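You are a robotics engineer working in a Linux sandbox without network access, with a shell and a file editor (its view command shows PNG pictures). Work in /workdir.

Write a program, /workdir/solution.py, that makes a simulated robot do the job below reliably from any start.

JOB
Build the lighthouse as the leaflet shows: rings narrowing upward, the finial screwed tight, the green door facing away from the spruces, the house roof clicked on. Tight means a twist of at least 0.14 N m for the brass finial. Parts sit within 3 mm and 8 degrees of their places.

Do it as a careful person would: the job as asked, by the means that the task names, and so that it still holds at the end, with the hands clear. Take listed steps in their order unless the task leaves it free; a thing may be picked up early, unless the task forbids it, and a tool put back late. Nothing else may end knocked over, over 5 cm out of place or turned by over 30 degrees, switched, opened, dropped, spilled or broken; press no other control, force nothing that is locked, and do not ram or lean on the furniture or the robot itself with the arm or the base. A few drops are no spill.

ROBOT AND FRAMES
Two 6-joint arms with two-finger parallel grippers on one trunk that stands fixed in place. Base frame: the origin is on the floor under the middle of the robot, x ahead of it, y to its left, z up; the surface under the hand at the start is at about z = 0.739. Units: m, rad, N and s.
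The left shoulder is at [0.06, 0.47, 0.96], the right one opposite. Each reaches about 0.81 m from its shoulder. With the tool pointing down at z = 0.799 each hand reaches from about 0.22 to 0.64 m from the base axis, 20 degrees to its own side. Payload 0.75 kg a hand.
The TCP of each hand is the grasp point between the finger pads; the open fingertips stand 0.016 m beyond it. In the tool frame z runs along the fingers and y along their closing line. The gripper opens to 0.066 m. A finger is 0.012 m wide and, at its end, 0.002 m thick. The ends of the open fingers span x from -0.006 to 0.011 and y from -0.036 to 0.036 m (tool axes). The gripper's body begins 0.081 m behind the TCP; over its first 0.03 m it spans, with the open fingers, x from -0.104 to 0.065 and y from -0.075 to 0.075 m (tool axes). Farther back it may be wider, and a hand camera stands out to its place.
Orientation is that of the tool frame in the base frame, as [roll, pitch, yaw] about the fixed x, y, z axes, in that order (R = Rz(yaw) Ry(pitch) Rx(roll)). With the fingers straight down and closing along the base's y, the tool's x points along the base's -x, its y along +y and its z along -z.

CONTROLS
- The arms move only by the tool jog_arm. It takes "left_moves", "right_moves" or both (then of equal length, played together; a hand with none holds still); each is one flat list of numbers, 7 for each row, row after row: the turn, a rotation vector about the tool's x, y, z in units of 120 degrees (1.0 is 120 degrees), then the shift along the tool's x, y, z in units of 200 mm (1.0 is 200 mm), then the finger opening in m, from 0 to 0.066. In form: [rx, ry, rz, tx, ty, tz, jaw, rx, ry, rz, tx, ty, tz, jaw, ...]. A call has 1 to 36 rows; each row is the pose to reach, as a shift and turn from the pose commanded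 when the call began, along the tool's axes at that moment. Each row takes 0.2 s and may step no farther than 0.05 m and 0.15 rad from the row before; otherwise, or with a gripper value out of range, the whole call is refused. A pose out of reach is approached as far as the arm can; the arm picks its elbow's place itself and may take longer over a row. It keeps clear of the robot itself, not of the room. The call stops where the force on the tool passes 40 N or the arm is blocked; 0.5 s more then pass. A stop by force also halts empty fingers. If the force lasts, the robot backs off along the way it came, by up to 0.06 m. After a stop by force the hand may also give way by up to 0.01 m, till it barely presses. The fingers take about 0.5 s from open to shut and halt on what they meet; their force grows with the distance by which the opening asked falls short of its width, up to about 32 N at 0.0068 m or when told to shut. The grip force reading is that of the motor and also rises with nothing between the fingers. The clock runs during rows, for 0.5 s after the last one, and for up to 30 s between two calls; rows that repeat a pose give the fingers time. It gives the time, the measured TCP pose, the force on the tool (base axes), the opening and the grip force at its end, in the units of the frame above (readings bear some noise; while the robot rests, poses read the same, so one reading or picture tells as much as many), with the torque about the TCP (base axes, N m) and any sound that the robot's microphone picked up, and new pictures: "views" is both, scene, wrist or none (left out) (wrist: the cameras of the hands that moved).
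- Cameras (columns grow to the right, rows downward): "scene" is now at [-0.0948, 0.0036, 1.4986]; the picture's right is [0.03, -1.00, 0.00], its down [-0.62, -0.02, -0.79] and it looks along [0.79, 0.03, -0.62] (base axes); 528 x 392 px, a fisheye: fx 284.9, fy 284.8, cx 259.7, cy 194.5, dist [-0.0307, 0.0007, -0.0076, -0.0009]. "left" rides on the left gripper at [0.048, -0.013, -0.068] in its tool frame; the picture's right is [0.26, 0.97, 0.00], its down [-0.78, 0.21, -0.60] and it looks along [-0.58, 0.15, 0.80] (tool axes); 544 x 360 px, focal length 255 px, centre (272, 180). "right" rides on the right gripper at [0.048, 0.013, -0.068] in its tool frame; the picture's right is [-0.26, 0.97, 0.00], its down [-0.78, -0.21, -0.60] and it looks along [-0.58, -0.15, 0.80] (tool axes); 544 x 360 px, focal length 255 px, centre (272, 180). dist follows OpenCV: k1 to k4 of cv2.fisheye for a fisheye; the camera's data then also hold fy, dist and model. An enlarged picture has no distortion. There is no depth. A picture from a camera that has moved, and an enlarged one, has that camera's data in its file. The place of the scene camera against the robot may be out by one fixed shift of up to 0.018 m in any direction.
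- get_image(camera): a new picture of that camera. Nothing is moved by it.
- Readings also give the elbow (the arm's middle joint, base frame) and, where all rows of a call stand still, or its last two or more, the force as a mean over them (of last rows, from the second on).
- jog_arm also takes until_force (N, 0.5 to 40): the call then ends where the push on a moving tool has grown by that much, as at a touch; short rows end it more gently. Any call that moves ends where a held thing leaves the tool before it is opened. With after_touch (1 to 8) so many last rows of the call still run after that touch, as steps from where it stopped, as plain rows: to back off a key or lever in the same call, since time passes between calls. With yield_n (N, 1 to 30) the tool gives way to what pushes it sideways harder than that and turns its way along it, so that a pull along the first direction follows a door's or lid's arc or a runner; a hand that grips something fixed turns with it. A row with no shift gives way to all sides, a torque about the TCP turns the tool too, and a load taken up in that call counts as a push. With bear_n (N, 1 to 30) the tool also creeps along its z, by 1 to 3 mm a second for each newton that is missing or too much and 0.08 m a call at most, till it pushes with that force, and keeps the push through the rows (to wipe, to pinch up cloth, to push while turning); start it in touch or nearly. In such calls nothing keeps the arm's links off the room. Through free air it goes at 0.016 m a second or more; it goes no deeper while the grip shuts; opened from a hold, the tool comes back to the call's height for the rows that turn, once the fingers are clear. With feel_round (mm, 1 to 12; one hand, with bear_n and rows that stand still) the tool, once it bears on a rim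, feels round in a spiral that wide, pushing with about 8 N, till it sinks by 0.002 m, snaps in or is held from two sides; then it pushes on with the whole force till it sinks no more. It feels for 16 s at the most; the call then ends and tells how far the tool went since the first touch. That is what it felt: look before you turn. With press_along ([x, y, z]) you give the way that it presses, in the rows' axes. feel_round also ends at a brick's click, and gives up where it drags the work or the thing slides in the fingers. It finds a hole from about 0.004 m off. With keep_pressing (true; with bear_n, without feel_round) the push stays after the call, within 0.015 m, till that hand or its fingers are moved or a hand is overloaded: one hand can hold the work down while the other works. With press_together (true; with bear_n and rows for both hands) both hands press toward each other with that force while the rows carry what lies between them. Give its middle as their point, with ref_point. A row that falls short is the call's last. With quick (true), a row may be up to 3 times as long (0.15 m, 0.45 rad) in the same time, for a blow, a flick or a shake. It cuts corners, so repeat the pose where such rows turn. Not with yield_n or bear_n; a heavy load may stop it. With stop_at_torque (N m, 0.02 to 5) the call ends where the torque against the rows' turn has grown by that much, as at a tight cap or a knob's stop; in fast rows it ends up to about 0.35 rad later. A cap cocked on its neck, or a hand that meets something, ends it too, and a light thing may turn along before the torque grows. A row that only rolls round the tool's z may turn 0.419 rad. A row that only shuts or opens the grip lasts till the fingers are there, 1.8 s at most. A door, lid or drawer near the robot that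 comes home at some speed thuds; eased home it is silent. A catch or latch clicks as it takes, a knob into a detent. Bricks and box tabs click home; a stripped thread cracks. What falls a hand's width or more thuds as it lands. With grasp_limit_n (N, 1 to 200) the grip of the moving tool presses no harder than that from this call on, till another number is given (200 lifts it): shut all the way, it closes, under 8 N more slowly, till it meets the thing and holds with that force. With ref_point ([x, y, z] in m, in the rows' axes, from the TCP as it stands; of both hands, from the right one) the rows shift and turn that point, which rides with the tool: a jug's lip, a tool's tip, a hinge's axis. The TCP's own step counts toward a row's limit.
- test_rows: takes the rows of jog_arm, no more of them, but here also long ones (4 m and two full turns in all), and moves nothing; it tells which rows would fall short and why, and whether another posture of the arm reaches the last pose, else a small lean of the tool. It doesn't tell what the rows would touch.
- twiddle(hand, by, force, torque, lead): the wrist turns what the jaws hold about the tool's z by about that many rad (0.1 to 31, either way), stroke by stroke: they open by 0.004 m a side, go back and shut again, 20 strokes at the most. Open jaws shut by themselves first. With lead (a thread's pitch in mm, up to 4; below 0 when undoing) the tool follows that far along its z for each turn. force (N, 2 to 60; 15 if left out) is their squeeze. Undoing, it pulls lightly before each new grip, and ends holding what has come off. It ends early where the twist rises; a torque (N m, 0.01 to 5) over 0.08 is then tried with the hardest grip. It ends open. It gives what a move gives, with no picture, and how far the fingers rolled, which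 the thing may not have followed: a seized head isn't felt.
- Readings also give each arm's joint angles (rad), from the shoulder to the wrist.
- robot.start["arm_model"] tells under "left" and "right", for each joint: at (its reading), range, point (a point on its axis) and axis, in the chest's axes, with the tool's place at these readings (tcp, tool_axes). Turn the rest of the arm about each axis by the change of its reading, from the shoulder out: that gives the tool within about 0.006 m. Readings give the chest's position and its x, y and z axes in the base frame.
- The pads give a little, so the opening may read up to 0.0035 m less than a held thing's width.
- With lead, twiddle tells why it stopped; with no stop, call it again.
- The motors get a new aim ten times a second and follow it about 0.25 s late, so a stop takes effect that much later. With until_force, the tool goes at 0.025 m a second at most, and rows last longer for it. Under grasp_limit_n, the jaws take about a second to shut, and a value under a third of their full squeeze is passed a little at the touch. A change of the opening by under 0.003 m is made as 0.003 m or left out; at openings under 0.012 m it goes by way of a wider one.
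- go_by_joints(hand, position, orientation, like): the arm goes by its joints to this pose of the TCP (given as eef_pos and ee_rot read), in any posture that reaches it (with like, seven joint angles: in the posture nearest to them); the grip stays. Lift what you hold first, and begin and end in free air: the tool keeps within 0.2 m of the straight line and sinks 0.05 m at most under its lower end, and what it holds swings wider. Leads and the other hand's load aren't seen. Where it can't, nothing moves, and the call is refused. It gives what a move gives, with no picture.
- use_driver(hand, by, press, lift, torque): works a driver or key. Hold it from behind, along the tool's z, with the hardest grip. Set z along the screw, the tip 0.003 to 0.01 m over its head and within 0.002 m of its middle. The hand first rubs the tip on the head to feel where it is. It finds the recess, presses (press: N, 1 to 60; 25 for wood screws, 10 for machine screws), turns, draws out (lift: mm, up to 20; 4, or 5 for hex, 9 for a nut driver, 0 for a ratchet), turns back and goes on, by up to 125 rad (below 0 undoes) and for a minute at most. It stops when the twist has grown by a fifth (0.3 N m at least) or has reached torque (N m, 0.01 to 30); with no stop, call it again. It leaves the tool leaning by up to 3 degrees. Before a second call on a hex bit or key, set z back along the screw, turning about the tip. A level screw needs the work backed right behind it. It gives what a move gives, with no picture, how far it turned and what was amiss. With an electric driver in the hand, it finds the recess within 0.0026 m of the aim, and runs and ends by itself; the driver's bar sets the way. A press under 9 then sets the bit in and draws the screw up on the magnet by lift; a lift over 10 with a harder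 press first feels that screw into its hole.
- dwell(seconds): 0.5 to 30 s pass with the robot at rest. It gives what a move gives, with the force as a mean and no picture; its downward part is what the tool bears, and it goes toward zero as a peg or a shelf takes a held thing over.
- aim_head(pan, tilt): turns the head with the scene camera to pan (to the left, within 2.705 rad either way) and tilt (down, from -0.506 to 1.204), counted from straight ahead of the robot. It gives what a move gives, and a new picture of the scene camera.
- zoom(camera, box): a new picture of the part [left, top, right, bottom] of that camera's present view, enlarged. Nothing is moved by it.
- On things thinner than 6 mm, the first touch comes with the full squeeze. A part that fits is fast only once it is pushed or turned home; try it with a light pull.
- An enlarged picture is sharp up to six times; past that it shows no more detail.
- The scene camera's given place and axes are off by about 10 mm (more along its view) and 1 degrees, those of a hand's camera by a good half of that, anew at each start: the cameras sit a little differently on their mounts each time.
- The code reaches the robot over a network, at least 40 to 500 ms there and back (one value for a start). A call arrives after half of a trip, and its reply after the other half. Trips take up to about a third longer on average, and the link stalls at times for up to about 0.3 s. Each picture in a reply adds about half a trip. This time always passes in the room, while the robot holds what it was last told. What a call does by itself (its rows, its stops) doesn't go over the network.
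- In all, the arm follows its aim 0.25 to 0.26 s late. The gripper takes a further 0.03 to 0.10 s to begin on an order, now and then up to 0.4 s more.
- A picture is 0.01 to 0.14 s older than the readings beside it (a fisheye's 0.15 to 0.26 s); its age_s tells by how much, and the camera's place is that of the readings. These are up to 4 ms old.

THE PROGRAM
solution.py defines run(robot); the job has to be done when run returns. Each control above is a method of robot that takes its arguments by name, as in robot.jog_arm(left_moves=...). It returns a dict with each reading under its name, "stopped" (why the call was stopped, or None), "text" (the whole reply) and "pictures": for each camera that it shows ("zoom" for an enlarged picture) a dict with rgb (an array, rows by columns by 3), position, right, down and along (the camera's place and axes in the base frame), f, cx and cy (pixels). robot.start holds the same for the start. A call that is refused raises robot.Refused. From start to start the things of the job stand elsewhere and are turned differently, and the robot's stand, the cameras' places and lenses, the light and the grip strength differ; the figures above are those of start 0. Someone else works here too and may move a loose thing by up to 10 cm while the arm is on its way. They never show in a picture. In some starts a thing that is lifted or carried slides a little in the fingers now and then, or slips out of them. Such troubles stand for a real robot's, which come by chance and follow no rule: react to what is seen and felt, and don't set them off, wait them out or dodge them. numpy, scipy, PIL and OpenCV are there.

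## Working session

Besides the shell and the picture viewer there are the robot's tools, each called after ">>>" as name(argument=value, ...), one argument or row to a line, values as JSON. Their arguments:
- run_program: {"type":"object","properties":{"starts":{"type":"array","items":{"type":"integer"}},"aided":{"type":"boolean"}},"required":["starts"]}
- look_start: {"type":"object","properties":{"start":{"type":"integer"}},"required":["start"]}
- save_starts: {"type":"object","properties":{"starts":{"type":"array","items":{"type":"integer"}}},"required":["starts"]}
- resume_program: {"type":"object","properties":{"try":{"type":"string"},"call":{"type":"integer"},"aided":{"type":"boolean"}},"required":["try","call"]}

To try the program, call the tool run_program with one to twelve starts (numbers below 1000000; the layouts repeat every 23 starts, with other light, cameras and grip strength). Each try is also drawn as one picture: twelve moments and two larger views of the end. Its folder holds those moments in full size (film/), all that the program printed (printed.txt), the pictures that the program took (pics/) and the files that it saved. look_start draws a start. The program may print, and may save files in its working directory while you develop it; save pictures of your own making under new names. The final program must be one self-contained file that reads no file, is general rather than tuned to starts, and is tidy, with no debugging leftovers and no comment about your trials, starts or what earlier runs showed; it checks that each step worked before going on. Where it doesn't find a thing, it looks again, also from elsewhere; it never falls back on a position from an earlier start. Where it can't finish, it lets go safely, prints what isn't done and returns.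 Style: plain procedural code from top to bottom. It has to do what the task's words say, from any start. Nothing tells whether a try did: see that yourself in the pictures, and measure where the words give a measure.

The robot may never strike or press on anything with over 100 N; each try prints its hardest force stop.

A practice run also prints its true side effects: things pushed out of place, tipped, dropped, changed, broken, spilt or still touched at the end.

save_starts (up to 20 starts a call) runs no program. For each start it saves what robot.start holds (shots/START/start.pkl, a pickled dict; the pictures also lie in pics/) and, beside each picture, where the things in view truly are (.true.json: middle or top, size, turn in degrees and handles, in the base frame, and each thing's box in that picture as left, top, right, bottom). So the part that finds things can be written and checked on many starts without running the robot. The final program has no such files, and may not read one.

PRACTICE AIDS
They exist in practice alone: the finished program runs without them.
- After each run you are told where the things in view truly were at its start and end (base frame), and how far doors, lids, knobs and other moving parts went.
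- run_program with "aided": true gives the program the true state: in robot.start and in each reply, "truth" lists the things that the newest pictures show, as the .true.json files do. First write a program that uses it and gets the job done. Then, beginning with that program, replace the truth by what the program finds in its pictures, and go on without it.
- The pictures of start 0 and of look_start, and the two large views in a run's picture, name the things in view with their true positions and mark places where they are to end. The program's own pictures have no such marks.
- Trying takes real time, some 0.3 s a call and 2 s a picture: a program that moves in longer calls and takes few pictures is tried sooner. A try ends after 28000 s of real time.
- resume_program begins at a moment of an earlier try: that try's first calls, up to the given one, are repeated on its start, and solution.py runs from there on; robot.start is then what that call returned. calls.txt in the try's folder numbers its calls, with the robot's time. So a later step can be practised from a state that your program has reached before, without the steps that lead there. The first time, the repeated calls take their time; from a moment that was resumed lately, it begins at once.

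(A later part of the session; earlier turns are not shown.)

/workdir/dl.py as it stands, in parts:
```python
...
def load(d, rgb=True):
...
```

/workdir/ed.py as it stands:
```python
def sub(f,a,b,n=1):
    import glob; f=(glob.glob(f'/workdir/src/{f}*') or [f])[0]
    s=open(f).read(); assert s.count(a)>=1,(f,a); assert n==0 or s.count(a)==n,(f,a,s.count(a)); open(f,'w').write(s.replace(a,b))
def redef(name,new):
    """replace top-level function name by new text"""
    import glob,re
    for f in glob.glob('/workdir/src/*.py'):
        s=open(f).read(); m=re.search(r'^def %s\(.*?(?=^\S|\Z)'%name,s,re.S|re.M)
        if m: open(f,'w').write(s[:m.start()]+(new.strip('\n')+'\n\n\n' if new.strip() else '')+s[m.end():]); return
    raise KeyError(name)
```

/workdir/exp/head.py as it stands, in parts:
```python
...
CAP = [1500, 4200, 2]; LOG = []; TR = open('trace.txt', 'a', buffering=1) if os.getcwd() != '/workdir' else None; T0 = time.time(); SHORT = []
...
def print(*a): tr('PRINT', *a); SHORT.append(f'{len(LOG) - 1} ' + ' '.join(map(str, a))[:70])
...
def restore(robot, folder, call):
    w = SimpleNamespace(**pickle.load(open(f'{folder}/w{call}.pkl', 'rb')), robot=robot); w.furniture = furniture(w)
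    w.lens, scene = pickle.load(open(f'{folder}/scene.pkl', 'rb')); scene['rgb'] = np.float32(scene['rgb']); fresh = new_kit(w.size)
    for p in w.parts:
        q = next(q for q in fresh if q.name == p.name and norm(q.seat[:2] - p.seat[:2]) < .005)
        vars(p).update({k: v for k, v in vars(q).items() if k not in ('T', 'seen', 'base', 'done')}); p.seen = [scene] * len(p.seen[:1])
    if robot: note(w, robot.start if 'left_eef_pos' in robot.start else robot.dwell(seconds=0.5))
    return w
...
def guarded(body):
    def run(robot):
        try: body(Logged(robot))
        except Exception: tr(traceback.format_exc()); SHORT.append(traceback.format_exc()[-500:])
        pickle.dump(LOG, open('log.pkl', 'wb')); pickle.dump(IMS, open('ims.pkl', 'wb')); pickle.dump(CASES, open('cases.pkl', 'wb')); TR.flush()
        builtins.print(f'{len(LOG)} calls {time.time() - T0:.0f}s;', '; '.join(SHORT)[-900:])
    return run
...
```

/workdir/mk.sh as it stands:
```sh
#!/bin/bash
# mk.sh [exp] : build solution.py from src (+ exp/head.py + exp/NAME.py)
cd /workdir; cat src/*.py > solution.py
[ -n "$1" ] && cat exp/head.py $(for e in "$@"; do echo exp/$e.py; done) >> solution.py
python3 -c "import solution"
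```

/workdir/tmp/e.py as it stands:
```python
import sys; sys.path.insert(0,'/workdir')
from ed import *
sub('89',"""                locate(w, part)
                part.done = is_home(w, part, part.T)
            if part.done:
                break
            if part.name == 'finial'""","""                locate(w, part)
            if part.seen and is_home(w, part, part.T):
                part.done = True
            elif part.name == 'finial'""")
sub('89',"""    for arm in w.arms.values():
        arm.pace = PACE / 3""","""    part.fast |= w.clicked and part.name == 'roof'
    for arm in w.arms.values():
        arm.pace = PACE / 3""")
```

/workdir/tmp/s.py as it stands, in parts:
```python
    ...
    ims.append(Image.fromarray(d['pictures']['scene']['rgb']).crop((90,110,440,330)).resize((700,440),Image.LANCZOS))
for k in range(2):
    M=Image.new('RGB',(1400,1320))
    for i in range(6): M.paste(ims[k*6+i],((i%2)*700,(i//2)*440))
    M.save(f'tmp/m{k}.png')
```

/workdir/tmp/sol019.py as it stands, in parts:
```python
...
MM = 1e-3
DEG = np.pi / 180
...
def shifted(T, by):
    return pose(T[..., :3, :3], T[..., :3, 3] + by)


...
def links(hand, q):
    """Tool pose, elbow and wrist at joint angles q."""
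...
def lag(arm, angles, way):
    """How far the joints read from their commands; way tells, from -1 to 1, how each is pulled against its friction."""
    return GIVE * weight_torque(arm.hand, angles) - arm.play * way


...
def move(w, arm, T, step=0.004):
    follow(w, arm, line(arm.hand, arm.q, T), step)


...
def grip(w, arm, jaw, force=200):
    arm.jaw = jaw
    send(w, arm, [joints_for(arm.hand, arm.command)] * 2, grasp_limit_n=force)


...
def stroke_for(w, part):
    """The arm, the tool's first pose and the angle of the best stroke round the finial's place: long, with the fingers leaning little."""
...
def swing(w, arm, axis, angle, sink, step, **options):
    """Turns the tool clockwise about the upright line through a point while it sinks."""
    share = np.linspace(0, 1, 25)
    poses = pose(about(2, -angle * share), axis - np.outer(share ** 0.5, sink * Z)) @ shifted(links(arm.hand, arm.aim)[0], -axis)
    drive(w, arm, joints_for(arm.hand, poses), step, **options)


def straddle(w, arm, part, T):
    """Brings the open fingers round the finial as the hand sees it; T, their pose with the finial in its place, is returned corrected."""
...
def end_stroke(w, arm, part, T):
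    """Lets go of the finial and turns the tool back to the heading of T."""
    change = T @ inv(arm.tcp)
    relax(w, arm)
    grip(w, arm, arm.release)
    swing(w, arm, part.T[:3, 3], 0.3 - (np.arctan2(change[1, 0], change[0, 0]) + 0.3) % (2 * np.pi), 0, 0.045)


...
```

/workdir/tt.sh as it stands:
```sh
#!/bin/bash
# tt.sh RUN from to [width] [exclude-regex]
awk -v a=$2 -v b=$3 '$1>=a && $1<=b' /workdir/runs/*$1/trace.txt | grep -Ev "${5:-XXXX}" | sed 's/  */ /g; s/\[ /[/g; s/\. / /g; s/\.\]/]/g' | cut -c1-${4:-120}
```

View /workdir/tmp/a.png

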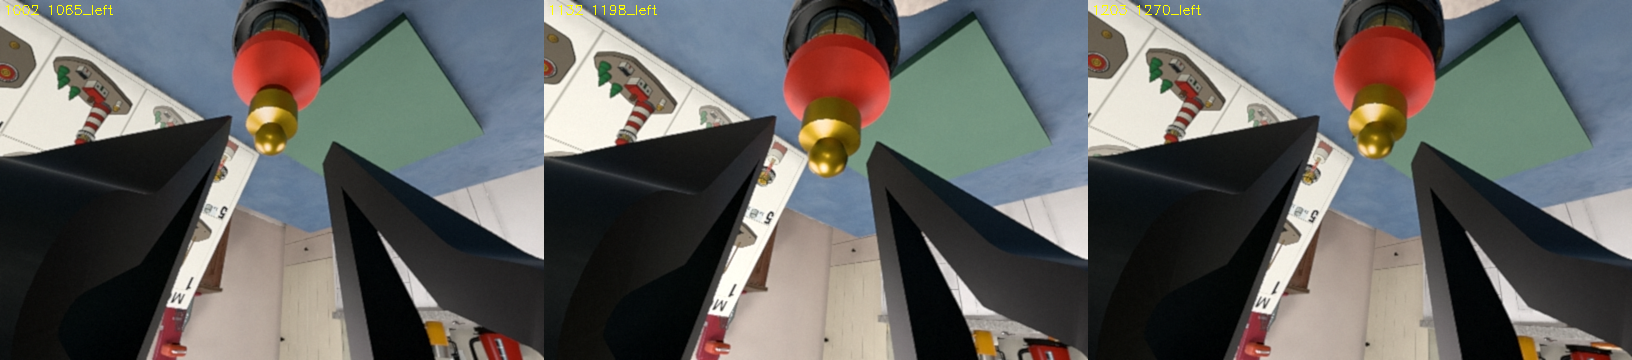

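```bash
cd /workdir && cat > tmp/q1.py <<'E'
import pickle,sys
L=pickle.load(open(f'runs/{sys.argv[1]}/log.pkl','rb'))
for k in range(int(sys.argv[3]),min(len(L),int(sys.argv[4]))):
    for t in L[k][2].get('truth',[]):
        if sys.argv[2] in t['name']: print(k,t['name'],t['centre'] if 'centre' in t else t.get('top'),t['yaw'],t.get('tilt'))
E
python3 tmp/q1.py 021_start1 ledge 970 1300 | tail -22;  python3 tmp/q1.py 021_start1 dome 970 1300 | tail -12; ./tt.sh 021_start1 1174 1204 150 "  on |appr" | grep "swing 150"
```

```text
1198 granite ledge [0.36, 0.026, 0.844] -146.0 0
1199 granite ledge [0.36, 0.026, 0.844] -146.0 0
1200 granite ledge [0.36, 0.026, 0.844] -146.0 0
1201 granite ledge [0.36, 0.026, 0.844] -146.0 0
1202 granite ledge [0.36, 0.026, 0.844] -146.0 0
1203 granite ledge [0.36, 0.026, 0.844] -146.0 0
1204 granite ledge [0.36, 0.026, 0.844] -146.0 0
1205 granite ledge [0.36, 0.026, 0.844] -146.0 0
1206 granite ledge [0.36, 0.026, 0.844] -146.0 0
1207 granite ledge [0.36, 0.026, 0.844] -146.0 0
1208 granite ledge [0.36, 0.026, 0.844] -146.0 0
1209 granite ledge [0.36, 0.026, 0.844] -146.0 0
1210 granite ledge [0.36, 0.027, 0.844] -145.0 0
1211 granite ledge [0.359, 0.027, 0.844] -145.0 0
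1212 granite ledge [0.36, 0.027, 0.844] -145.0 0
1213 granite ledge [0.359, 0.027, 0.844] -145.0 0
1214 granite ledge [0.359, 0.027, 0.844] -145.0 0
1215 granite ledge [0.359, 0.027, 0.844] -145.0 0
1216 granite ledge [0.359, 0.027, 0.844] -145.0 0
1217 granite ledge [0.359, 0.027, 0.844] -145.0 0
1218 granite ledge [0.359, 0.027, 0.844] -145.0 0
1219 granite ledge [0.359, 0.027, 0.844] -145.0 0
1208 lantern dome [0.438, 0.045, 0.933] -171.0 0
1209 lantern dome [0.438, 0.045, 0.932] -171.0 0
1210 lantern dome [0.438, 0.045, 0.932] -171.0 0
1211 lantern dome [0.438, 0.045, 0.932] -171.0 0
1212 lantern dome [0.438, 0.045, 0.932] -171.0 0
1213 lantern dome [0.438, 0.046, 0.933] -171.0 0
1214 lantern dome [0.437, 0.046, 0.933] -171.0 0
1215 lantern dome [0.438, 0.046, 0.933] -171.0 0
1216 lantern dome [0.438, 0.046, 0.932] -171.0 0
1217 lantern dome [0.438, 0.046, 0.932] -172.0 0
1218 lantern dome [0.438, 0.046, 0.933] -172.0 0
1219 lantern dome [0.438, 0.046, 0.932] -172.0 0
1176 swing 150 [0.8 1.1 0.7] rot [0 0 0.3] F [-8.2 6.8 -0.8] M [0.02, -0.04, 0.17] roll 0.147 gap 19.2 grip 19.0
1182 swing 150 [1 1.4 0.8] rot [0.2 0 0.5] F [-9 6.2 0.4] M [0.0, -0.12, 0.15] roll 0.098 gap 19.5 grip 18.3
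1190 swing 150 [-0.2 0.2 1 ] rot [-0.1 0.1 0.8] F [-6.1 3.7 -2.1] M [-0.02, -0.06, 0.12] roll 0.087 gap 19.2 grip 18.1
```

```bash
cd /workdir && python3 tmp/q1.py 021_start1 dome 1100 1300 | awk '{printf "%s:%s ", $1, $(NF-1)}'; echo; python3 tmp/q1.py 021_start1 ledge 990 1300 | awk '{k=$4 $5 $(NF-1); if (k!=p) printf "%s:%s ", $1, k; p=k}'; echo;  python3 tmp/q1.py 021_start11 dome 1030 1060 | awk '{printf "%s:%s ", $1, $(NF-1)}'; echo; python3 tmp/q1.py 018_start1 dome 250 300 | awk '{printf "%s:%s ", $1, $(NF-1)}'; echo; cat runs/021_start1/printed.txt | tail -5; python3 - <<'E'
import pickle
L=pickle.load(open('/workdir/runs/017_start3/log.pkl','rb'))
for k,l in enumerate(L):
    r=l[2]
    if 'left_torque' in r and k>len(L)-75: print(k,l[0],{a:b for a,b in l[1].items() if 'moves' not in a}, [ (h[0], r[h+'_torque'][2], r[h+'_finger_gap'], r[h+'_grip_force'], round(r[h+'_joint angles'][-1]*57.3)) for h in ('left','right') if r[h+'_finger_gap']<.04])
E
```

```text
1100:-168.0 1101:-168.0 1102:-168.0 1103:-168.0 1104:-168.0 1105:-168.0 1106:-168.0 1107:-168.0 1108:-168.0 1109:-168.0 1110:-168.0 1111:-167.0 1112:-167.0 1113:-167.0 1114:-167.0 1115:-167.0 1116:-167.0 1117:-167.0 1118:-167.0 1119:-167.0 1120:-168.0 1121:-168.0 1122:-168.0 1123:-168.0 1124:-168.0 1125:-168.0 1126:-169.0 1127:-169.0 1128:-169.0 1129:-169.0 1130:-169.0 1131:-169.0 1132:-169.0 1133:-169.0 1134:-169.0 1135:-169.0 1136:-169.0 1137:-170.0 1138:-170.0 1139:-170.0 1140:-170.0 1141:-170.0 1142:-170.0 1143:-170.0 1144:-170.0 1145:-170.0 1146:-170.0 1147:-170.0 1148:-170.0 1149:-170.0 1150:-170.0 1151:-170.0 1152:-170.0 1153:-170.0 1154:-170.0 1155:-170.0 1156:-170.0 1157:-170.0 1158:-170.0 1159:-170.0 1160:-170.0 1161:-170.0 1162:-170.0 1163:-170.0 1164:-171.0 1165:-171.0 1166:-171.0 1167:-171.0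 1168:-171.0 1169:-171.0 1170:-171.0 1171:-171.0 1172:-171.0 1173:-171.0 1174:-171.0 1175:-171.0 1176:-171.0 1177:-171.0 1178:-171.0 1179:-171.0 1180:-171.0 1181:-171.0 1182:-171.0 1183:-171.0 1184:-171.0 1185:-171.0 1186:-171.0 1187:-171.0 1188:-171.0 1189:-171.0 1190:-171.0 1191:-171.0 1192:-171.0 1193:-171.0 1194:-171.0 1195:-171.0 1196:-171.0 1197:-171.0 1198:-171.0 1199:-171.0 1200:-171.0 1201:-171.0 1202:-171.0 1203:-171.0 1204:-171.0 1205:-171.0 1206:-171.0 1207:-171.0 1208:-171.0 1209:-171.0 1210:-171.0 1211:-171.0 1212:-171.0 1213:-171.0 1214:-171.0 1215:-171.0 1216:-171.0 1217:-172.0 1218:-172.0 1219:-172.0 
990:[0.359,0.025,-146.0 1036:[0.359,0.026,-146.0 1129:[0.359,0.026,-145.0 1136:[0.359,0.026,-146.0 1137:[0.359,0.026,-145.0 1146:[0.359,0.026,-146.0 1149:[0.36,0.026,-146.0 1163:[0.359,0.026,-146.0 1164:[0.36,0.026,-146.0 1210:[0.36,0.027,-145.0 1211:[0.359,0.027,-145.0 1212:[0.36,0.027,-145.0 1213:[0.359,0.027,-145.0 
1030:-21.0 1031:-21.0 1032:-21.0 1033:-21.0 1034:-21.0 1035:-21.0 1036:-21.0 1037:-21.0 1038:-21.0 1039:-21.0 1040:-21.0 1041:-21.0 1042:-21.0 1043:-21.0 1044:-21.0 1045:-21.0 1046:-21.0 1047:-21.0 1048:-21.0 1049:-21.0 1050:-21.0 1051:-21.0 1052:-21.0 1053:-21.0 1054:-21.0 1055:-21.0 1056:-21.0 1057:-21.0 1058:-21.0 1059:-21.0 
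250:-148.0 251:-148.0 252:-148.0 253:-148.0 254:-148.0 255:-148.0 256:-148.0 257:-148.0 258:-148.0 259:-148.0 260:-148.0 261:-148.0 262:-148.0 263:-148.0 264:-148.0 265:-148.0 266:-148.0 267:-148.0 268:-148.0 269:-148.0 270:-148.0 271:-148.0 272:-148.0 273:-148.0 274:-148.0 275:-148.0 276:-148.0 277:-148.0 278:-148.0 279:-148.0 280:-148.0 281:-148.0 282:-148.0 283:-148.0 284:-148.0 285:-148.0 286:-148.0 287:-148.0 288:-148.0 289:-148.0 290:-148.0 291:-148.0 292:-148.0 293:-148.0 294:-148.0 295:-148.0 296:-148.0 297:-148.0 
  File "solution.py", line 2110, in f
    if len(LOG) > CAP[0] or t - T0 > CAP[1] or sum('NOT DONE' in x for x in SHORT) >= CAP[2]: raise SystemError('cap')
                                                                                              ^^^^^^^^^^^^^^^^^^^^^^^^
SystemError: cap

20 jog_arm {} [('r', 0.0, 0.036, 0.1, -148)]
21 jog_arm {} [('r', 0.06, 0.036, 0.0, -148)]
22 jog_arm {} [('r', 0.04, 0.036, 0.0, -147)]
23 jog_arm {'grasp_limit_n': 12} [('r', -0.04, 0.0206, 9.4, -147)]
24 jog_arm {'stop_at_torque': 0.06} [('r', -0.13, 0.0208, 9.7, -146)]
25 jog_arm {} [('r', -0.08, 0.0206, 9.2, -146)]
26 jog_arm {'grasp_limit_n': 200} [('r', -0.03, 0.0358, 0.1, -146)]
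27 jog_arm {} [('r', 0.01, 0.0358, 0.1, -148)]
29 jog_arm {} [('r', -0.01, 0.0358, 0.1, -148)]
30 jog_arm {} [('r', 0.0, 0.0358, 0.0, -148)]
31 jog_arm {'grasp_limit_n': 9} [('r', -0.01, 0.0205, 6.1, -148)]
32 jog_arm {} [('r', 0.13, 0.02, 9.5, -138)]
33 jog_arm {} [('r', 0.24, 0.02, 9.9, -129)]
34 jog_arm {} [('r', 0.2, 0.0206, 11.2, -118)]
35 jog_arm {} [('r', 0.14, 0.0212, 10.4, -108)]
36 jog_arm {} [('r', 0.03, 0.0212, 10.3, -108)]
37 jog_arm {'grasp_limit_n': 200} [('r', 0.0, 0.0362, 0.0, -108)]
38 jog_arm {} [('r', -0.01, 0.0362, 0.0, -148)]
40 jog_arm {} [('r', 0.0, 0.0362, 0.0, -148)]
41 jog_arm {} [('r', 0.02, 0.0362, 0.1, -148)]
42 jog_arm {} [('r', 0.01, 0.0362, 0.0, -148)]
43 jog_arm {} [('r', 0.0, 0.0362, 0.1, -147)]
44 jog_arm {'grasp_limit_n': 12} [('r', 0.02, 0.0214, 9.9, -147)]
45 jog_arm {} [('r', 0.01, 0.0208, 9.7, -137)]
46 jog_arm {} [('r', 0.09, 0.0199, 9.9, -128)]
47 jog_arm {} [('r', 0.16, 0.0206, 12.1, -118)]
48 jog_arm {} [('r', 0.11, 0.0211, 13.8, -108)]
49 jog_arm {} [('r', -0.05, 0.0211, 13.7, -108)]
50 jog_arm {'grasp_limit_n': 200} [('r', -0.01, 0.0361, 0.0, -108)]
51 jog_arm {} [('r', 0.0, 0.0361, 0.0, -149)]
53 jog_arm {} [('r', -0.02, 0.0361, 0.0, -148)]
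54 jog_arm {'grasp_limit_n': 15} [('r', 0.01, 0.0211, 11.8, -148)]
55 jog_arm {} [('r', 0.05, 0.0206, 15.0, -138)]
56 jog_arm {} [('r', 0.15, 0.0197, 16.5, -128)]
57 jog_arm {} [('r', 0.21, 0.0204, 16.8, -119)]
58 jog_arm {} [('r', 0.1, 0.021, 16.5, -108)]
59 jog_arm {} [('r', 0.0, 0.021, 16.6, -108)]
60 jog_arm {'grasp_limit_n': 200} [('r', -0.01, 0.036, 0.2, -108)]
61 jog_arm {} [('r', -0.04, 0.036, 0.1, -148)]
63 jog_arm {} [('r', 0.0, 0.036, 0.0, -148)]
64 jog_arm {} [('r', 0.01, 0.036, 0.1, -148)]
65 jog_arm {} [('r', -0.03, 0.036, 0.1, -148)]
66 jog_arm {'grasp_limit_n': 19} [('r', -0.01, 0.0211, 18.8, -148)]
67 jog_arm {} [('r', 0.03, 0.0205, 17.3, -137)]
68 jog_arm {} [('r', 0.23, 0.0198, 18.4, -129)]
69 jog_arm {} [('r', 0.25, 0.0203, 20.4, -118)]
70 jog_arm {} [('r', 0.2, 0.0209, 20.7, -108)]
71 jog_arm {} [('r', 0.04, 0.0209, 20.6, -108)]
72 jog_arm {'grasp_limit_n': 200} [('r', 0.02, 0.0359, 0.1, -108)]
73 jog_arm {} [('r', 0.02, 0.0359, 0.0, -148)]
75 jog_arm {} [('r', 0.0, 0.0359, 0.0, -148)]
76 jog_arm {'grasp_limit_n': 24} [('r', -0.04, 0.021, 19.7, -147)]
77 jog_arm {} [('r', 0.05, 0.0206, 18.3, -138)]
78 jog_arm {} [('r', 0.14, 0.0199, 18.8, -128)]
79 jog_arm {} [('r', 0.33, 0.0203, 20.4, -119)]
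80 jog_arm {} [('r', 0.21, 0.0208, 21.5, -108)]
81 jog_arm {} [('r', 0.06, 0.0208, 21.5, -108)]
82 jog_arm {'grasp_limit_n': 200} [('r', 0.03, 0.0358, 0.0, -108)]
83 jog_arm {} [('r', -0.02, 0.0358, 0.1, -148)]
85 jog_arm {} [('r', 0.0, 0.0358, 0.0, -148)]
86 jog_arm {'grasp_limit_n': 200} [('r', -0.02, 0.0206, 33.3, -148)]
87 jog_arm {} [('r', 0.12, 0.0203, 32.9, -138)]
88 jog_arm {} [('r', 0.22, 0.0194, 32.9, -128)]
89 jog_arm {} [('r', 0.41, 0.02, 32.7, -119)]
90 jog_arm {} [('r', 0.29, 0.0206, 32.9, -108)]
91 jog_arm {} [('r', 0.1, 0.0206, 33.2, -108)]
92 jog_arm {'grasp_limit_n': 200} [('r', -0.02, 0.0358, 0.1, -108)]
93 jog_arm {} [('r', -0.02, 0.0358, 0.1, -148)]
```

```bash
cd /workdir && python3 - <<'E'
import pickle,numpy as np
for r,a in (('021_start1',940),('021_start11',914),('021_start8',1008),('019_start0',800)):
    L=pickle.load(open(f'runs/{r}/log.pkl','rb'))
    print(r, end=' ')
    for k in range(a,len(L)-1,20):
        j=min(k+20,len(L)-1); dt=sum(l[3] for l in L[k:j]); ts=[l[2]['time_s'] for l in L[k:j+1] if 'time_s' in l[2]]
        print(f'{k}:{dt:.0f}/{ts[-1]-ts[0]:.0f}',end=' ')
    print()
    last={}
    for l in L:
        for t in l[2].get('truth',[]): last[t['name']]=t
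    led=last['granite ledge']; s=led['size'][2]/.227; z0=led['centre'][2]-led['size'][2]/2
    print(' s',round(s,3),[(n.replace(' ring','')[:12],round((t['centre'][2]-z0)/s*1e3,1),t['tilt']) for n,t in sorted(last.items(),key=lambda x:x[1].get('centre',[0,0,0])[2]) if 'centre' in t and np.hypot(*(np.subtract(t['centre'],last['lantern dome']['centre'])[:2]))<.01])
E
```

```text
021_start1 940:33/34 960:79/38 980:56/39 1000:183/52 1020:238/55 1040:171/44 1060:158/43 1080:150/43 1100:183/36 1120:324/39 1140:176/28 1160:332/40 1180:255/45 1200:275/30 
 s 0.952 [('tower plinth', 28.4, 0), ('large red', 45.2, 0), ('large white', 65.2, 0), ('medium red', 86.2, 0), ('medium white', 107.2, 0), ('small red', 128.2, 0), ('small white', 149.2, 0), ('railed galle', 169.2, 0), ('amber lens', 180.8, 0), ('lantern wind', 182.9, 0), ('lantern dome', 206.0, 0)]
021_start11 914:33/37 934:72/41 954:106/34 974:182/65 994:449/73 1014:254/60 1034:294/40 1054:17/13 
 s 1.0 [('tower plinth', 28.5, 0), ('large red', 44.5, 0), ('large white', 65.5, 0), ('medium red', 86.5, 0), ('medium white', 107.5, 0), ('small red', 128.5, 0), ('small white', 149.5, 0), ('railed galle', 169.5, 0), ('amber lens', 180.5, 0), ('lantern wind', 182.5, 0), ('lantern dome', 206.5, 0)]
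021_start8 1008:23/18 1028:43/40 1048:121/41 1068:34/43 1088:80/31 1108:201/57 1128:183/66 1148:166/39 1168:307/51 1188:274/55 1208:274/65 1228:306/60 1248:117/31 Traceback (most recent call last):
  File "<stdin>", line 7, in <module>
IndexError: list index out of range
```

```bash
cd /workdir && cat src/80_tow.py && grep -E "tow|ledge moved" runs/021_start1/trace.txt | cut -c1-150; cat exp/fin2.py | head -30
```

```text
# ---------------------------------------------------------------- drawing the ledge within reach

SWAY = 0.0145  # m2; how a ledge that is pulled by its rod shares its motion between sliding and turning


def towed(w, pull):
    """The poses through which the ledge trails when its rod is pulled along the table."""
    poses = [w.ledge]
    for _ in range(10):
        rod = apply(poses[-1], np.array([*ROD, 0]) * MM)
        yaw = np.cross(rod - poses[-1][:3, 3], pull / 10)[2] / SWAY
        poses.append(pose(about(2, yaw), rod + pull / 10) @ shifted(poses[-1], -rod))
    return poses


def overreach(w, ledge):
    """A cost for the places that lie far from the hand nearest to their part, and for a rod over which no hand can point straight down."""
    cost = 0
    for part in w.parts:
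        if not part.done:
            spans = [norm((apply(ledge, part.seat / w.size) - SHOULDER[hand])[:2]) for hand in HANDS]
            own = min(spans) if part.T is None else spans[int(part.T[1, 3] < 0)]
            cost += np.clip(own - 0.63, 0, 0.08) + 10 * max(min(spans) - (0.525 if part.name == 'finial' else 0.67), 0)
    return cost


def tracks_for(w, fixed, loose):
    """The tracks of the ledge, past fixed and loose things, that are worth their trouble; the best first."""
    stay, tracks = overreach(w, w.ledge) - 0.25, []
    for x, y in itertools.product(np.arange(-0.3, 0.05, 0.015), np.arange(-0.15, 0.16, 0.015)):
        if np.hypot(x, y) < stay:
            track = towed(w, np.array([x, y, 0]))
            cost = overreach(w, track[-1]) + np.hypot(x, y) + 30 * max(0.255 - apply(track[-1], LEDGE['V'])[:, 0].min(), 0)
            for points, weight in ((fixed, 100), (loose, 20)):
                if cost < stay:
                    free = [outside(LEDGE_RIM, apply(inv(T), points)).min() for T in track]
                    cost += weight * max(0, *(np.minimum(free[0] + np.linspace(0, 0.015, len(free)), 0.018) - free))
            tracks += [(cost, track)] * bool(cost < stay)
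    return [track for _, track in sorted(tracks, key=lambda pair: pair[0])]


def tow_for(w):
    """An arm, and its joint angles along the way, to draw the ledge nearer by the foot of the rod or the rings on it."""
    fixed = np.concatenate([np.linspace(*w.leaflet), *(apply(T, shell(PAD['V'], 0.01)) for T in w.mats)])
    loose = np.concatenate([w.leaflet, *(apply(part.T, part.shell[::10]) for part in w.parts if part.T is not None and not rides(w, part))])
    height, heading, lean, roll = np.array(list(itertools.product((43, 64, 85), range(0, 360, 15), (53, 60, 68, 76), (0, 180)))).T
    holds = tool((np.array([*ROD, DECK]) + np.outer(height, Z)) * MM * w.size, heading * DEG, lean * DEG, roll * DEG)
    tracks = tracks_for(w, fixed, loose)
    for track in tracks[::len(tracks) // 20 + 1]:
        room, around, best = obstacles(w), cKDTree(np.concatenate([fixed, loose])), (0,)
        tools = scaled(np.array(track), 1 / w.size) @ holds[:, None]
        for arm in w.arms.values():
            paths = joints_for(arm.hand, np.concatenate([way_in(tools[:, 0], 0)[:, 3:0:-1], tools], 1))
            for path, worth in zip(paths, np.minimum(leeway(paths).min(1), 0.25) / height):
                if worth > best[0]:
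                    free = min(clearance(w, room, arm.hand, path[:4], WIDE).min(), clearance(w, around, arm.hand, path, WIDE).min() - 4 * MM)
                    best = max(best, (worth * np.clip(free / (8 * MM) - 0.3, 0, 1), arm, path), key=lambda option: option[0])
        if best[0] > 0:
            return best[1:]


def fetch_ledge(w):
    """Slides the ledge to where the hands can work on it, unless it is there."""
    for _ in range(4):
        tow = tow_for(w)
        if not tow:
            break
        arm, path = tow
        park(w, w.arms[HANDS[arm.hand == 'left']])
        arm.jaw = arm.release = WIDE
        travel(w, arm, path[0])
        if watch_ledge(w) < 3 * MM:
            reach_in(w, arm, links(arm.hand, path[3])[0])
            grip(w, arm, 0.0)
            if arm.gap > 5 * MM:
                taken, aim = arm.tcp, links(arm.hand, path[-1])[0]
                drive(w, arm, path[3:], 0.008)
                onward(w, arm, [(aim - arm.tcp)[:3, 3] * [0.8, 0.8, 0]], 0.004)
                place_ledge(w, level_nudge(w.ledge, difference(arm.tcp @ inv(taken) @ w.ledge, w.ledge)[[0, 1, 5]]))
            let_go(w, arm, WIDE)
        park(w, arm)
        watch_ledge(w)
        review(w, scene_picture(w))


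83 tow right [-105.  120.    0.] [ 0.  -0.  40.5] over 2.18>0.46
123 PRINT ledge moved 134.9
123 towed off by [ 49.2 -27.7   0. ] [ -0.    0.  -13.9] [0.608, 0.683]
123 tow left [-60.  30.  -0.] [ 0.   0.  16.1] over 1.06>0.35
136 PRINT ledge moved 61.4
150 towed off by [  2.3 -28.9   0. ] [ -0.   -0.  -17.7] [0.567, 0.648]
745 ledge moved 2.6
def back(w, arm, part, T):
    relax(w, arm); grip(w, arm, 0.036); D = T @ inv(arm.tcp)
    swing(w, arm, part.T[:3, 3], -((np.arctan2(D[1, 0], D[0, 0]) + .3) % (2 * np.pi) - .3), 0, 0.045)
def body(robot):
    w = auto(robot); part = w.parts[-1]; part.base.mesh = dict(part.base.mesh, V=part.base.mesh['V'] * .01); part.T = shifted(goal_of(w, part), 2 * MM * Z)
    arm, T, angle = stroke_for(w, part)
    arm.jaw = arm.release = 0.036
    travel(w, arm, np.clip(joints_for(arm.hand, shifted(T, 0.008 * Z - 0.025 * T[:3, 2])), LOWEST, HIGHEST))
    for k in range(3):
        straddle(w, arm, part, T); grip(w, arm, 0.0, 12); arm.aim = arm.q
        try: swing(w, arm, part.T[:3, 3], angle, MM, 0.04, stop_at_torque=0.06)
        except Mishap: state(w, arm, 'stopped')
        back(w, arm, part, T)
    for force in (9, 12, 15, 19, 24, 200):
        straddle(w, arm, part, T); grip(w, arm, 0.0, force); arm.aim = arm.q
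        for k in range(4): swing(w, arm, part.T[:3, 3], 10 * DEG, 0, 0.009)
        back(w, arm, part, T)
CAP[:2] = 420, 1000
run = guarded(body)
```

```bash
cd /workdir && cat > exp/fin3.py <<'E'
def again(robot, run, call, hand):
    w = restore(robot, '/workdir/runs/' + run, call); arm = w.arms[hand]
    arm.way = np.zeros(6); arm.command = links(hand, arm.angles - lag(arm, arm.angles, arm.way))[0]; arm.aim = arm.q
    return w, arm
def body(robot):
    w, arm = again(robot, '021_start1', 998, 'left'); part = w.parts[-1]
    arm, T, angle = stroke_for(w, part); arm.jaw = arm.release = 0.036
    move(w, arm, shifted(T, 0.008 * Z))
    for k in range(4):
        U = straddle(w, arm, part, T); grip(w, arm, 0.0); arm.aim = arm.q; top = 0
        for j in range(15):
            swing(w, arm, part.T[:3, 3], 10 * DEG, 0.1 * MM, 0.015); top = max(top, arm.torque @ arm.tcp[:3, 2] / arm.tcp[2, 2])
            if top > 0.26: break
        end_stroke(w, arm, part, U)
        if top > 0.26: break
    straddle(w, arm, part, T)
CAP[:2] = 420, 700
run = guarded(body)
E
./mk.sh fin3
```

```text
(no output)
```

>>> resume_program(
  try="021_start1",
  call=1107,
  aided=true,
)

```text
start 1: the program ran to its end; ended at 2227 s after 0 calls; force stops 0; side effects: none; picture: runs/022_start1/film.png
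truly, at the start (base frame, m): granite ledge middle [0.47, -0.033, 0.844], turned -170.0 degrees; tower plinth middle [0.463, 0.292, 0.759], turned 22.0 degrees; large red ring middle [0.561, 0.297, 0.763], turned 175.0 degrees; large white ring middle [0.4, 0.394, 0.763], turned 41.0 degrees; medium red ring middle [0.613, 0.159, 0.755], turned 167.0 degrees; medium white ring middle [0.379, 0.287, 0.756], turned -101.0 degrees; small red ring middle [0.567, 0.428, 0.755], turned 16.0 degrees; small white ring middle [0.501, 0.182, 0.763], turned -150.0 degrees; railed gallery middle [0.51, 0.372, 0.763], turned -87.0 degrees; amber lens middle [0.368, -0.304, 0.747], turned 19.0 degrees; lantern window middle [0.376, -0.356, 0.749], turned -31.0 degrees; lantern dome middle [0.632, 0.264, 0.763], turned -148.0 degrees; keeper house middle [0.556, -0.192, 0.77], turned -79.0 degrees; brick chimney middle [0.399, -0.404, 0.752], turned -21.0 degrees; oil shed middle [0.678, -0.26, 0.754], turned -21.0 degrees; toy spruce middle [0.63, -0.159, 0.771], turned -32.0 degrees
truly, at the end (base frame, m): granite ledge middle [0.359, 0.026, 0.844], turned -146.0 degrees; tower plinth middle [0.437, 0.043, 0.763], turned 34.0 degrees; large red ring middle [0.438, 0.043, 0.778], turned 40.0 degrees; large white ring middle [0.438, 0.044, 0.798], turned -92.0 degrees; medium red ring middle [0.438, 0.043, 0.818], turned 142.0 degrees; medium white ring middle [0.438, 0.043, 0.838], turned -29.0 degrees; small red ring middle [0.438, 0.044, 0.858], turned -175.0 degrees; small white ring middle [0.438, 0.043, 0.878], turned -159.0 degrees; railed gallery middle [0.438, 0.044, 0.898], turned -168.0 degrees; lantern dome middle [0.438, 0.044, 0.933], turned -168.0 degrees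; keeper house middle [0.336, 0.042, 0.769], turned -146.0 degrees; oil shed middle [0.27, 0.009, 0.77], turned 34.0 degrees; toy spruce middle [0.382, -0.026, 0.781], turned 31.0 degrees; toy spruce middle [0.294, -0.046, 0.781], turned -71.0 degrees; toy spruce middle [0.343, -0.051, 0.781], turned -39.0 degrees; fog bell middle [0.378, 0.104, 0.774], turned -177.0 degrees
1 calls 3437s; 08, in send
    reply = note(w, w.robot.jog_arm(**{arm.hand + '_moves': np.ravel(rows).tolist()}, **options))
                    ~~~~~~~~~~~~~~~^^^^^^^^^^^^^^^^^^^^^^^^^^^^^^^^^^^^^^^^^^^^^^^^^^^^^^^^^^^^^
  File "solution.py", line 2110, in f
    if len(LOG) > CAP[0] or t - T0 > CAP[1] or sum('NOT DONE' in x for x in SHORT) >= CAP[2]: raise SystemError('cap')
                                                                                              ^^^^^^^^^^^^^^^^^^^^^^^^
SystemError: cap
```

```bash
cd /workdir && python3 - <<'E'
from ed import *
sub('/workdir/exp/head.py',"""    def run(robot):
        try: body""","""    def run(robot):
        global T0; T0 = time.time()
        try: body""")
E
./mk.sh fin3
```

```text
(no output)
```

>>> resume_program(
  try="021_start1",
  call=1107,
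  aided=true,
)

```text
start 1: the program ran to its end; ended at 2296 s after 39 calls; force stops 0; side effects: none; picture: runs/023_start1/film.png
truly, at the start (base frame, m): granite ledge middle [0.47, -0.033, 0.844], turned -170.0 degrees; tower plinth middle [0.463, 0.292, 0.759], turned 22.0 degrees; large red ring middle [0.561, 0.297, 0.763], turned 175.0 degrees; large white ring middle [0.4, 0.394, 0.763], turned 41.0 degrees; medium red ring middle [0.613, 0.159, 0.755], turned 167.0 degrees; medium white ring middle [0.379, 0.287, 0.756], turned -101.0 degrees; small red ring middle [0.567, 0.428, 0.755], turned 16.0 degrees; small white ring middle [0.501, 0.182, 0.763], turned -150.0 degrees; railed gallery middle [0.51, 0.372, 0.763], turned -87.0 degrees; amber lens middle [0.368, -0.304, 0.747], turned 19.0 degrees; lantern window middle [0.376, -0.356, 0.749], turned -31.0 degrees; lantern dome middle [0.632, 0.264, 0.763], turned -148.0 degrees; keeper house middle [0.556, -0.192, 0.77], turned -79.0 degrees; brick chimney middle [0.399, -0.404, 0.752], turned -21.0 degrees; oil shed middle [0.678, -0.26, 0.754], turned -21.0 degrees; toy spruce middle [0.63, -0.159, 0.771], turned -32.0 degrees
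truly, at the end (base frame, m): granite ledge middle [0.359, 0.026, 0.844], turned -146.0 degrees; large red ring middle [0.438, 0.043, 0.778], turned 40.0 degrees; large white ring middle [0.438, 0.044, 0.798], turned -92.0 degrees; medium red ring middle [0.438, 0.043, 0.818], turned 142.0 degrees; medium white ring middle [0.438, 0.043, 0.838], turned -29.0 degrees; small red ring middle [0.438, 0.044, 0.858], turned -175.0 degrees; railed gallery middle [0.438, 0.044, 0.897], turned -169.0 degrees; amber lens middle [0.438, 0.044, 0.908], turned 178.0 degrees; lantern window middle [0.439, 0.043, 0.91], turned 93.0 degrees; lantern dome middle [0.438, 0.044, 0.933], turned -169.0 degrees; keeper house middle [0.336, 0.042, 0.769], turned -146.0 degrees; oil shed middle [0.27, 0.009, 0.77], turned 34.0 degrees; toy spruce middle [0.382, -0.026, 0.781], turned 31.0 degrees; toy spruce middle [0.294, -0.046, 0.781], turned -71.0 degrees; toy spruce middle [0.343, -0.051, 0.781], turned -39.0 degrees; fog bell middle [0.378, 0.104, 0.774], turned -177.0 degrees
40 calls 635s;
```

```bash
cd /workdir && ./tt.sh 023_start1 0 100 150 | sed 's/rot \[[^]]*\]//'; python3 - <<'E'
import pickle
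L=pickle.load(open('/workdir/runs/023_start1/log.pkl','rb')); print([round(l[3]) for l in L])
E
uptime; ps aux --sort=-%cpu | head -5 | cut -c1-150
```

```text
0 stroke left lean 23 angle 150 [-0.97, 0.81, 0.69, 0.39, 1.61, -1.47]
5 straddle [1.3 1.6 -0.8] in tool [7.5 0 20.1]
6 grip 0.0 () gap 19.8 off [-1.3 -0.4 -0.7] F [5 -7.7 0.5]
7 swing 10 [0.3 -0.4 0.1]  F [4.6 -7.2 1.2] M [0.25, 0.18, 0.05] roll -0.067 gap 19.8 grip 32.2
8 swing 10 [0.4 -0.7 0.3]  F [6.7 -9.8 0.8] M [0.19, 0.07, 0.07] roll -0.013 gap 19.8 grip 32.0
9 swing 10 [0.5 -0.8 0.4]  F [6.3 -7.6 1.2] M [0.02, -0.06, 0.11] roll 0.093 gap 19.8 grip 31.2
10 swing 10 [0.6 -1.3 0.5]  F [6.4 -8.4 0.8] M [0.02, 0.08, 0.06] roll 0.054 gap 19.8 grip 32.4
11 swing 10 [0.6 -1.6 0.9]  F [6.9 -9.2 0.6] M [0.18, -0.05, 0.06] roll -0.017 gap 19.8 grip 32.1
12 swing 10 [0.2 -1.6 0.7]  F [7.6 -9.1 1 ] M [0.14, -0.04, 0.03] roll -0.027 gap 19.8 grip 31.7
13 swing 10 [-0.1 -1.7 1 ]  F [3.8 -5.9 -0.1] M [0.09, -0.18, 0.03] roll -0.046 gap 19.5 grip 32.2
14 swing 10 [-1.2 -0.9 1.1]  F [0.5 -2.4 0.2] M [-0.03, -0.18, 0.04] roll -0.010 gap 19.0 grip 31.8
15 swing 10 [-0.8 -1.1 1.1]  F [-4.6 2.3 0.2] M [-0.11, -0.07, 0.17] roll 0.154 gap 19.0 grip 32.0
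16 swing 10 [-0.9 -1.1 1.1]  F [-3.9 2 1 ] M [-0.04, -0.1, 0.27] roll 0.217 gap 19.0 grip 31.5
17 swing 10 [-0.7 -0.5 1.3]  F [-1.5 0.4 -0.1] M [0.08, 0.14, 0.17] roll 0.206 gap 19.2 grip 32.2
18 swing 10 [-0.7 -0.5 1.3]  F [-5 1.9 -0.7] M [0.02, -0.01, 0.24] roll 0.218 gap 19.8 grip 32.0
19 swing 10 [-0.4 0.3 1.4]  F [-7.4 5.6 0.1] M [0.03, -0.05, 0.16] roll 0.131 gap 20.0 grip 32.0
20 swing 10 [-0.6 -0.5 1.5]  F [-6.6 4.2 -0.7] M [-0.01, -0.08, 0.1] roll 0.062 gap 19.5 grip 32.5
21 swing 10 [0.4 0.6 1.3]  F [-6.9 5.4 -0.4] M [-0.07, -0.04, 0.16] roll 0.121 gap 19.0 grip 31.8
23 grip 0.036 () gap 36.0 off [0.8 0.7 0.7] F [4.6 -3.7 1.4]
24 swing -150 [0.2 0.5 2.6]  F [-5.2 7.5 -1.9] M [-0.1, -0.02, -0.03] roll 0.010 gap 36.0 grip 0.0
28 straddle [0.9 1.4 -0.6] in tool [5.6 -0.3 19.5]
29 grip 0.0 () gap 19.8 off [1.1 -0.1 -0.1] F [-1.8 2.8 -0.3]
30 swing 10 [-0 -0.7 0.1]  F [1.5 -6.2 2.2] M [0.25, 0.15, 0.09] roll -0.025 gap 19.0 grip 32.5
31 swing 10 [0.2 -0.7 0.3]  F [4.1 -6.9 1.7] M [-0.03, -0.02, 0.29] roll 0.281 gap 19.2 grip 31.7
33 grip 0.036 () gap 36.0 off [-0.1 -0 0 ] F [-0.6 0.2 -0.9]
34 swing -20 [2.8 0.4 -0.6]  F [-5.4 6.3 -2.4] M [-0.12, -0.01, -0.1] roll -0.050 gap 36.0 grip 0.1
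39 straddle [1 1.6 -0.8] in tool [3.7 -2.5 18.3]
[0, 1, 0, 1, 1, 1, 8, 27, 32, 33, 35, 33, 30, 26, 33, 36, 35, 34, 32, 32, 38, 33, 17, 7, 4, 1, 1, 1, 1, 10, 33, 35, 13, 4, 1, 0, 1, 1, 1, 1]
 17:58:26 up 11:05,  0 users,  load average: 0.10, 0.04, 0.01
USER       PID %CPU %MEM    VSZ   RSS TTY      STAT START   TIME COMMAND
root         1  0.3  0.3  66416 14388 ?        S<Ll 06:52   2:04 /process_api --firecracker-init --addr 0.0.0.0:2024 --max-ws-buffer-size 32768 --bloc
root      9073  0.1  0.0      0     0 ?        I    17:45   0:01 [kdamond.0]
root        43  0.0  0.0      0     0 ?        SN   06:52   0:05 [khugepaged]
```

```bash
cd /workdir && python3 - <<'E'
import pickle,numpy as np
L=pickle.load(open('/workdir/runs/021_start1/log.pkl','rb'))
print(L[1137][2]['text']); print([k for k in L[1137][2]])
from scipy.spatial.transform import Rotation as R
for k in list(range(1107,1120))+list(range(1135,1170)):
    r=L[k][2]
    if 'left_eef_pos' in r: print(k,len(L[k][1].get('left_moves',[]))//7,{a:b for a,b in L[k][1].items() if 'moves' not in a},np.round(np.array(r['left_eef_pos'])*1e3,1),round(r['left_joint angles'][-1]*57.3),r['left_torque'][2],r['left_finger_gap'],round(L[k][3]))
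E
```

```text
time_s: 2277.1
left_eef_pos: [0.4396, 0.0472, 0.9644]
left_ee_rot: [-3.122, 0.463, 1.077]
left_contact_force: [-5.8, 3.1, -2.0]
left_torque: [-0.17, -0.14, 0.19]
left_finger_gap: 0.0195
left_grip_force: 18.9
left_joint angles: [0.684, 0.752, 0.0, 0.801, 0.457, 1.522, -1.395]
left_elbow: [0.2529, 0.3129, 1.138]
right_eef_pos: [0.2479, -0.6771, 0.997]
right_ee_rot: [3.141, -0.014, 2.44]
right_contact_force: [-0.8, 0.9, 0.3]
right_torque: [0.03, 0.04, 0.03]
right_finger_gap: 0.0488
right_grip_force: 0.1
right_joint angles: [-0.833, -0.227, 0.0, 2.028, -0.002, 1.354, -0.131]
right_elbow: [0.0538, -0.463, 1.266]
left joints allow a turn about the tool's z of: [1.571, -4.363]
chest position: [0.0002, -0.0002, 0.96]
chest axes: [[1.0, 0.0, 0.0], [0.0, 1.0, 0.0001], [0.0, -0.0001, 1.0]]
head pan, tilt: [0.002, 0.902]
['stopped', 'text', 'time_s', 'left_eef_pos', 'left_ee_rot', 'left_contact_force', 'left_torque', 'left_finger_gap', 'left_grip_force', 'left_joint angles', 'left_elbow', 'right_eef_pos', 'right_ee_rot', 'right_contact_force', 'right_torque', 'right_finger_gap', 'right_grip_force', 'right_joint angles', 'right_elbow', "left joints allow a turn about the tool's z of", 'chest position', 'chest axes', 'head pan, tilt', 'truth', 'pictures']
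1107 2 {} [437.1  47.3 955.9] 85 -0.03 0.0365 1
1108 2 {'grasp_limit_n': 20} [437.   47.3 955.6] 85 -0.01 0.02 8
1109 26 {'stop_at_torque': 0.07} [436.6  47.7 955.6] 83 -0.11 0.02 11
1110 2 {} [435.5  47.2 956.9] 83 0.02 0.02 11
1111 2 {'grasp_limit_n': 200} [436.1  47.6 957.3] 83 0.03 0.036 11
1112 5 {} [437.5  46.2 969. ] 85 -0.01 0.036 1
1114 5 {} [438.5  47.6 970.6] 85 0.05 0.036 1
1115 5 {} [437.6  49.2 957.7] 85 0.02 0.036 1
1116 2 {'grasp_limit_n': 200} [437.6  49.  957.8] 85 0.03 0.02 7
1117 5 {} [437.7  48.8 957.7] 81 0.08 0.02 16
1118 5 {} [437.5  49.  957.8] 77 0.04 0.02 18
1119 5 {} [437.6  49.1 957.9] 73 0.06 0.02 20
1135 2 {} [438.   49.2 955.3] 85 -0.01 0.0357 1
1136 2 {'grasp_limit_n': 20} [438.2  49.1 955.2] 85 0.0 0.02 11
1137 26 {'stop_at_torque': 0.07} [439.6  47.2 964.4] -80 0.19 0.0195 78
1138 2 {} [439.7  47.2 964.4] -80 -0.07 0.0195 13
1139 2 {'grasp_limit_n': 200} [440.1  47.4 964.4] -80 0.02 0.0365 8
1140 24 {} [438.9  49.9 955. ] 85 -0.05 0.0365 3
1142 2 {} [435.3  48.3 962.9] 85 -0.02 0.0365 1
1143 3 {} [438.   51.4 953.8] 85 0.01 0.0365 1
1144 2 {} [438.2  50.7 953.2] 85 0.05 0.0365 1
1145 2 {} [438.3  47.3 962.5] 85 -0.03 0.0365 1
1146 2 {'grasp_limit_n': 20} [437.8  48.1 962.8] 85 -0.1 0.02 11
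1147 26 {'stop_at_torque': 0.07} [436.1  49.1 962.9] 71 -0.1 0.0192 33
1148 2 {} [436.  49. 963.] 71 -0.05 0.0192 13
1149 2 {'grasp_limit_n': 200} [437.1  49.7 964.6] 71 0.02 0.0362 8
1150 7 {} [436.4  47.8 973.3] 85 -0.06 0.0362 1
1152 6 {} [437.9  48.2 965.4] 85 -0.01 0.0362 1
1153 4 {} [437.4  49.2 959.8] 85 0.06 0.0362 1
1154 2 {} [436.7  48.8 954.9] 85 -0.03 0.0362 1
1155 2 {'grasp_limit_n': 200} [437.1  48.1 954.4] 85 0.0 0.0198 11
1156 5 {} [436.8  48.2 954.6] 81 0.13 0.0198 22
1157 5 {} [436.3  48.4 954.1] 77 0.11 0.0195 24
1158 5 {} [435.9  48.6 954.2] 73 0.11 0.0195 22
1159 5 {} [435.9  48.9 954.6] 68 0.11 0.0195 22
1160 5 {} [436.   49.3 954.7] 64 0.1 0.0192 22
1161 5 {} [436.5  49.4 954.9] 59 0.16 0.019 22
1162 5 {} [436.8  49.4 955.1] 54 0.18 0.019 20
1163 5 {} [436.8  49.6 955.5] 48 0.09 0.019 22
1164 5 {} [436.9  49.7 955.4] 43 0.13 0.019 22
1165 5 {} [437.1  49.7 955.8] 37 0.13 0.019 21
1166 5 {} [437.5  49.6 956.4] 31 0.16 0.019 23
1167 5 {} [437.8  49.5 956.8] 25 0.13 0.019 23
1168 2 {} [437.7  49.6 956.7] 25 -0.1 0.019 16
1169 2 {'grasp_limit_n': 200} [437.6  49.5 956.7] 25 0.01 0.036 7
```

```bash
cd /workdir && python3 - <<'E'
s=open('exp/fin3.py').read()
a=s.index('    for k in range(4):'); b=s.index('CAP[')
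open('exp/fin4.py','w').write(s[:a]+'''    for k in range(2):
        U = straddle(w, arm, part, T); grip(w, arm, 0.0, 20); arm.aim = arm.q
        swing(w, arm, part.T[:3, 3], angle if k else 70 * DEG, MM, 0.04)
        end_stroke(w, arm, part, U)
    U = straddle(w, arm, part, T); grip(w, arm, 0.0); arm.aim = arm.q
    for j in range(7): swing(w, arm, part.T[:3, 3], 9 * DEG, 0.2 * MM, 0.03)
    end_stroke(w, arm, part, U)
    straddle(w, arm, part, T)
'''.replace('0.2 * MM, 0.03','0.2 * MM, 0.0099*1')+s[b:])
E
sed -i 's/0.0099\*1/0.0099/' exp/fin4.py; sed -i 's/^def body/def drive(w, arm, knots, step, _d=drive, **o):\n    global spaced; sp = spaced\n    if step == 0.0099: spaced = lambda h, k, s, ease=False: sp(h, k, 0.03 if s == 0.0099 else s)\n    try: return _d(w, arm, knots, step, **o)\n    finally: spaced = sp\ndef body/' exp/fin4.py; ./mk.sh fin4
```

```text
(no output)
```

>>> resume_program(
  try="021_start1",
  call=1107,
  aided=true,
)

```text
start 1: the program ran to its end; ended at 2288 s after 38 calls; force stops 0; side effects: none; picture: runs/024_start1/film.png
truly, at the start (base frame, m): granite ledge middle [0.47, -0.033, 0.844], turned -170.0 degrees; tower plinth middle [0.463, 0.292, 0.759], turned 22.0 degrees; large red ring middle [0.561, 0.297, 0.763], turned 175.0 degrees; large white ring middle [0.4, 0.394, 0.763], turned 41.0 degrees; medium red ring middle [0.613, 0.159, 0.755], turned 167.0 degrees; medium white ring middle [0.379, 0.287, 0.756], turned -101.0 degrees; small red ring middle [0.567, 0.428, 0.755], turned 16.0 degrees; small white ring middle [0.501, 0.182, 0.763], turned -150.0 degrees; railed gallery middle [0.51, 0.372, 0.763], turned -87.0 degrees; amber lens middle [0.368, -0.304, 0.747], turned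 19.0 degrees; lantern window middle [0.376, -0.356, 0.749], turned -31.0 degrees; lantern dome middle [0.632, 0.264, 0.763], turned -148.0 degrees; keeper house middle [0.556, -0.192, 0.77], turned -79.0 degrees; brick chimney middle [0.399, -0.404, 0.752], turned -21.0 degrees; oil shed middle [0.678, -0.26, 0.754], turned -21.0 degrees; toy spruce middle [0.63, -0.159, 0.771], turned -32.0 degrees
truly, at the end (base frame, m): granite ledge middle [0.359, 0.026, 0.844], turned -146.0 degrees; large red ring middle [0.438, 0.043, 0.778], turned 40.0 degrees; large white ring middle [0.438, 0.044, 0.798], turned -92.0 degrees; medium red ring middle [0.438, 0.043, 0.818], turned 142.0 degrees; medium white ring middle [0.438, 0.043, 0.838], turned -29.0 degrees; small red ring middle [0.438, 0.044, 0.858], turned -175.0 degrees; railed gallery middle [0.438, 0.044, 0.897], turned -169.0 degrees; amber lens middle [0.438, 0.044, 0.908], turned 178.0 degrees; lantern window middle [0.439, 0.043, 0.91], turned 94.0 degrees; lantern dome middle [0.438, 0.044, 0.933], turned -168.0 degrees; keeper house middle [0.336, 0.042, 0.769], turned -146.0 degrees; oil shed middle [0.27, 0.009, 0.77], turned 34.0 degrees; toy spruce middle [0.382, -0.026, 0.781], turned 31.0 degrees; toy spruce middle [0.294, -0.046, 0.781], turned -71.0 degrees; toy spruce middle [0.343, -0.051, 0.781], turned -39.0 degrees; fog bell middle [0.378, 0.104, 0.774], turned -177.0 degrees
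39 calls 376s;
```

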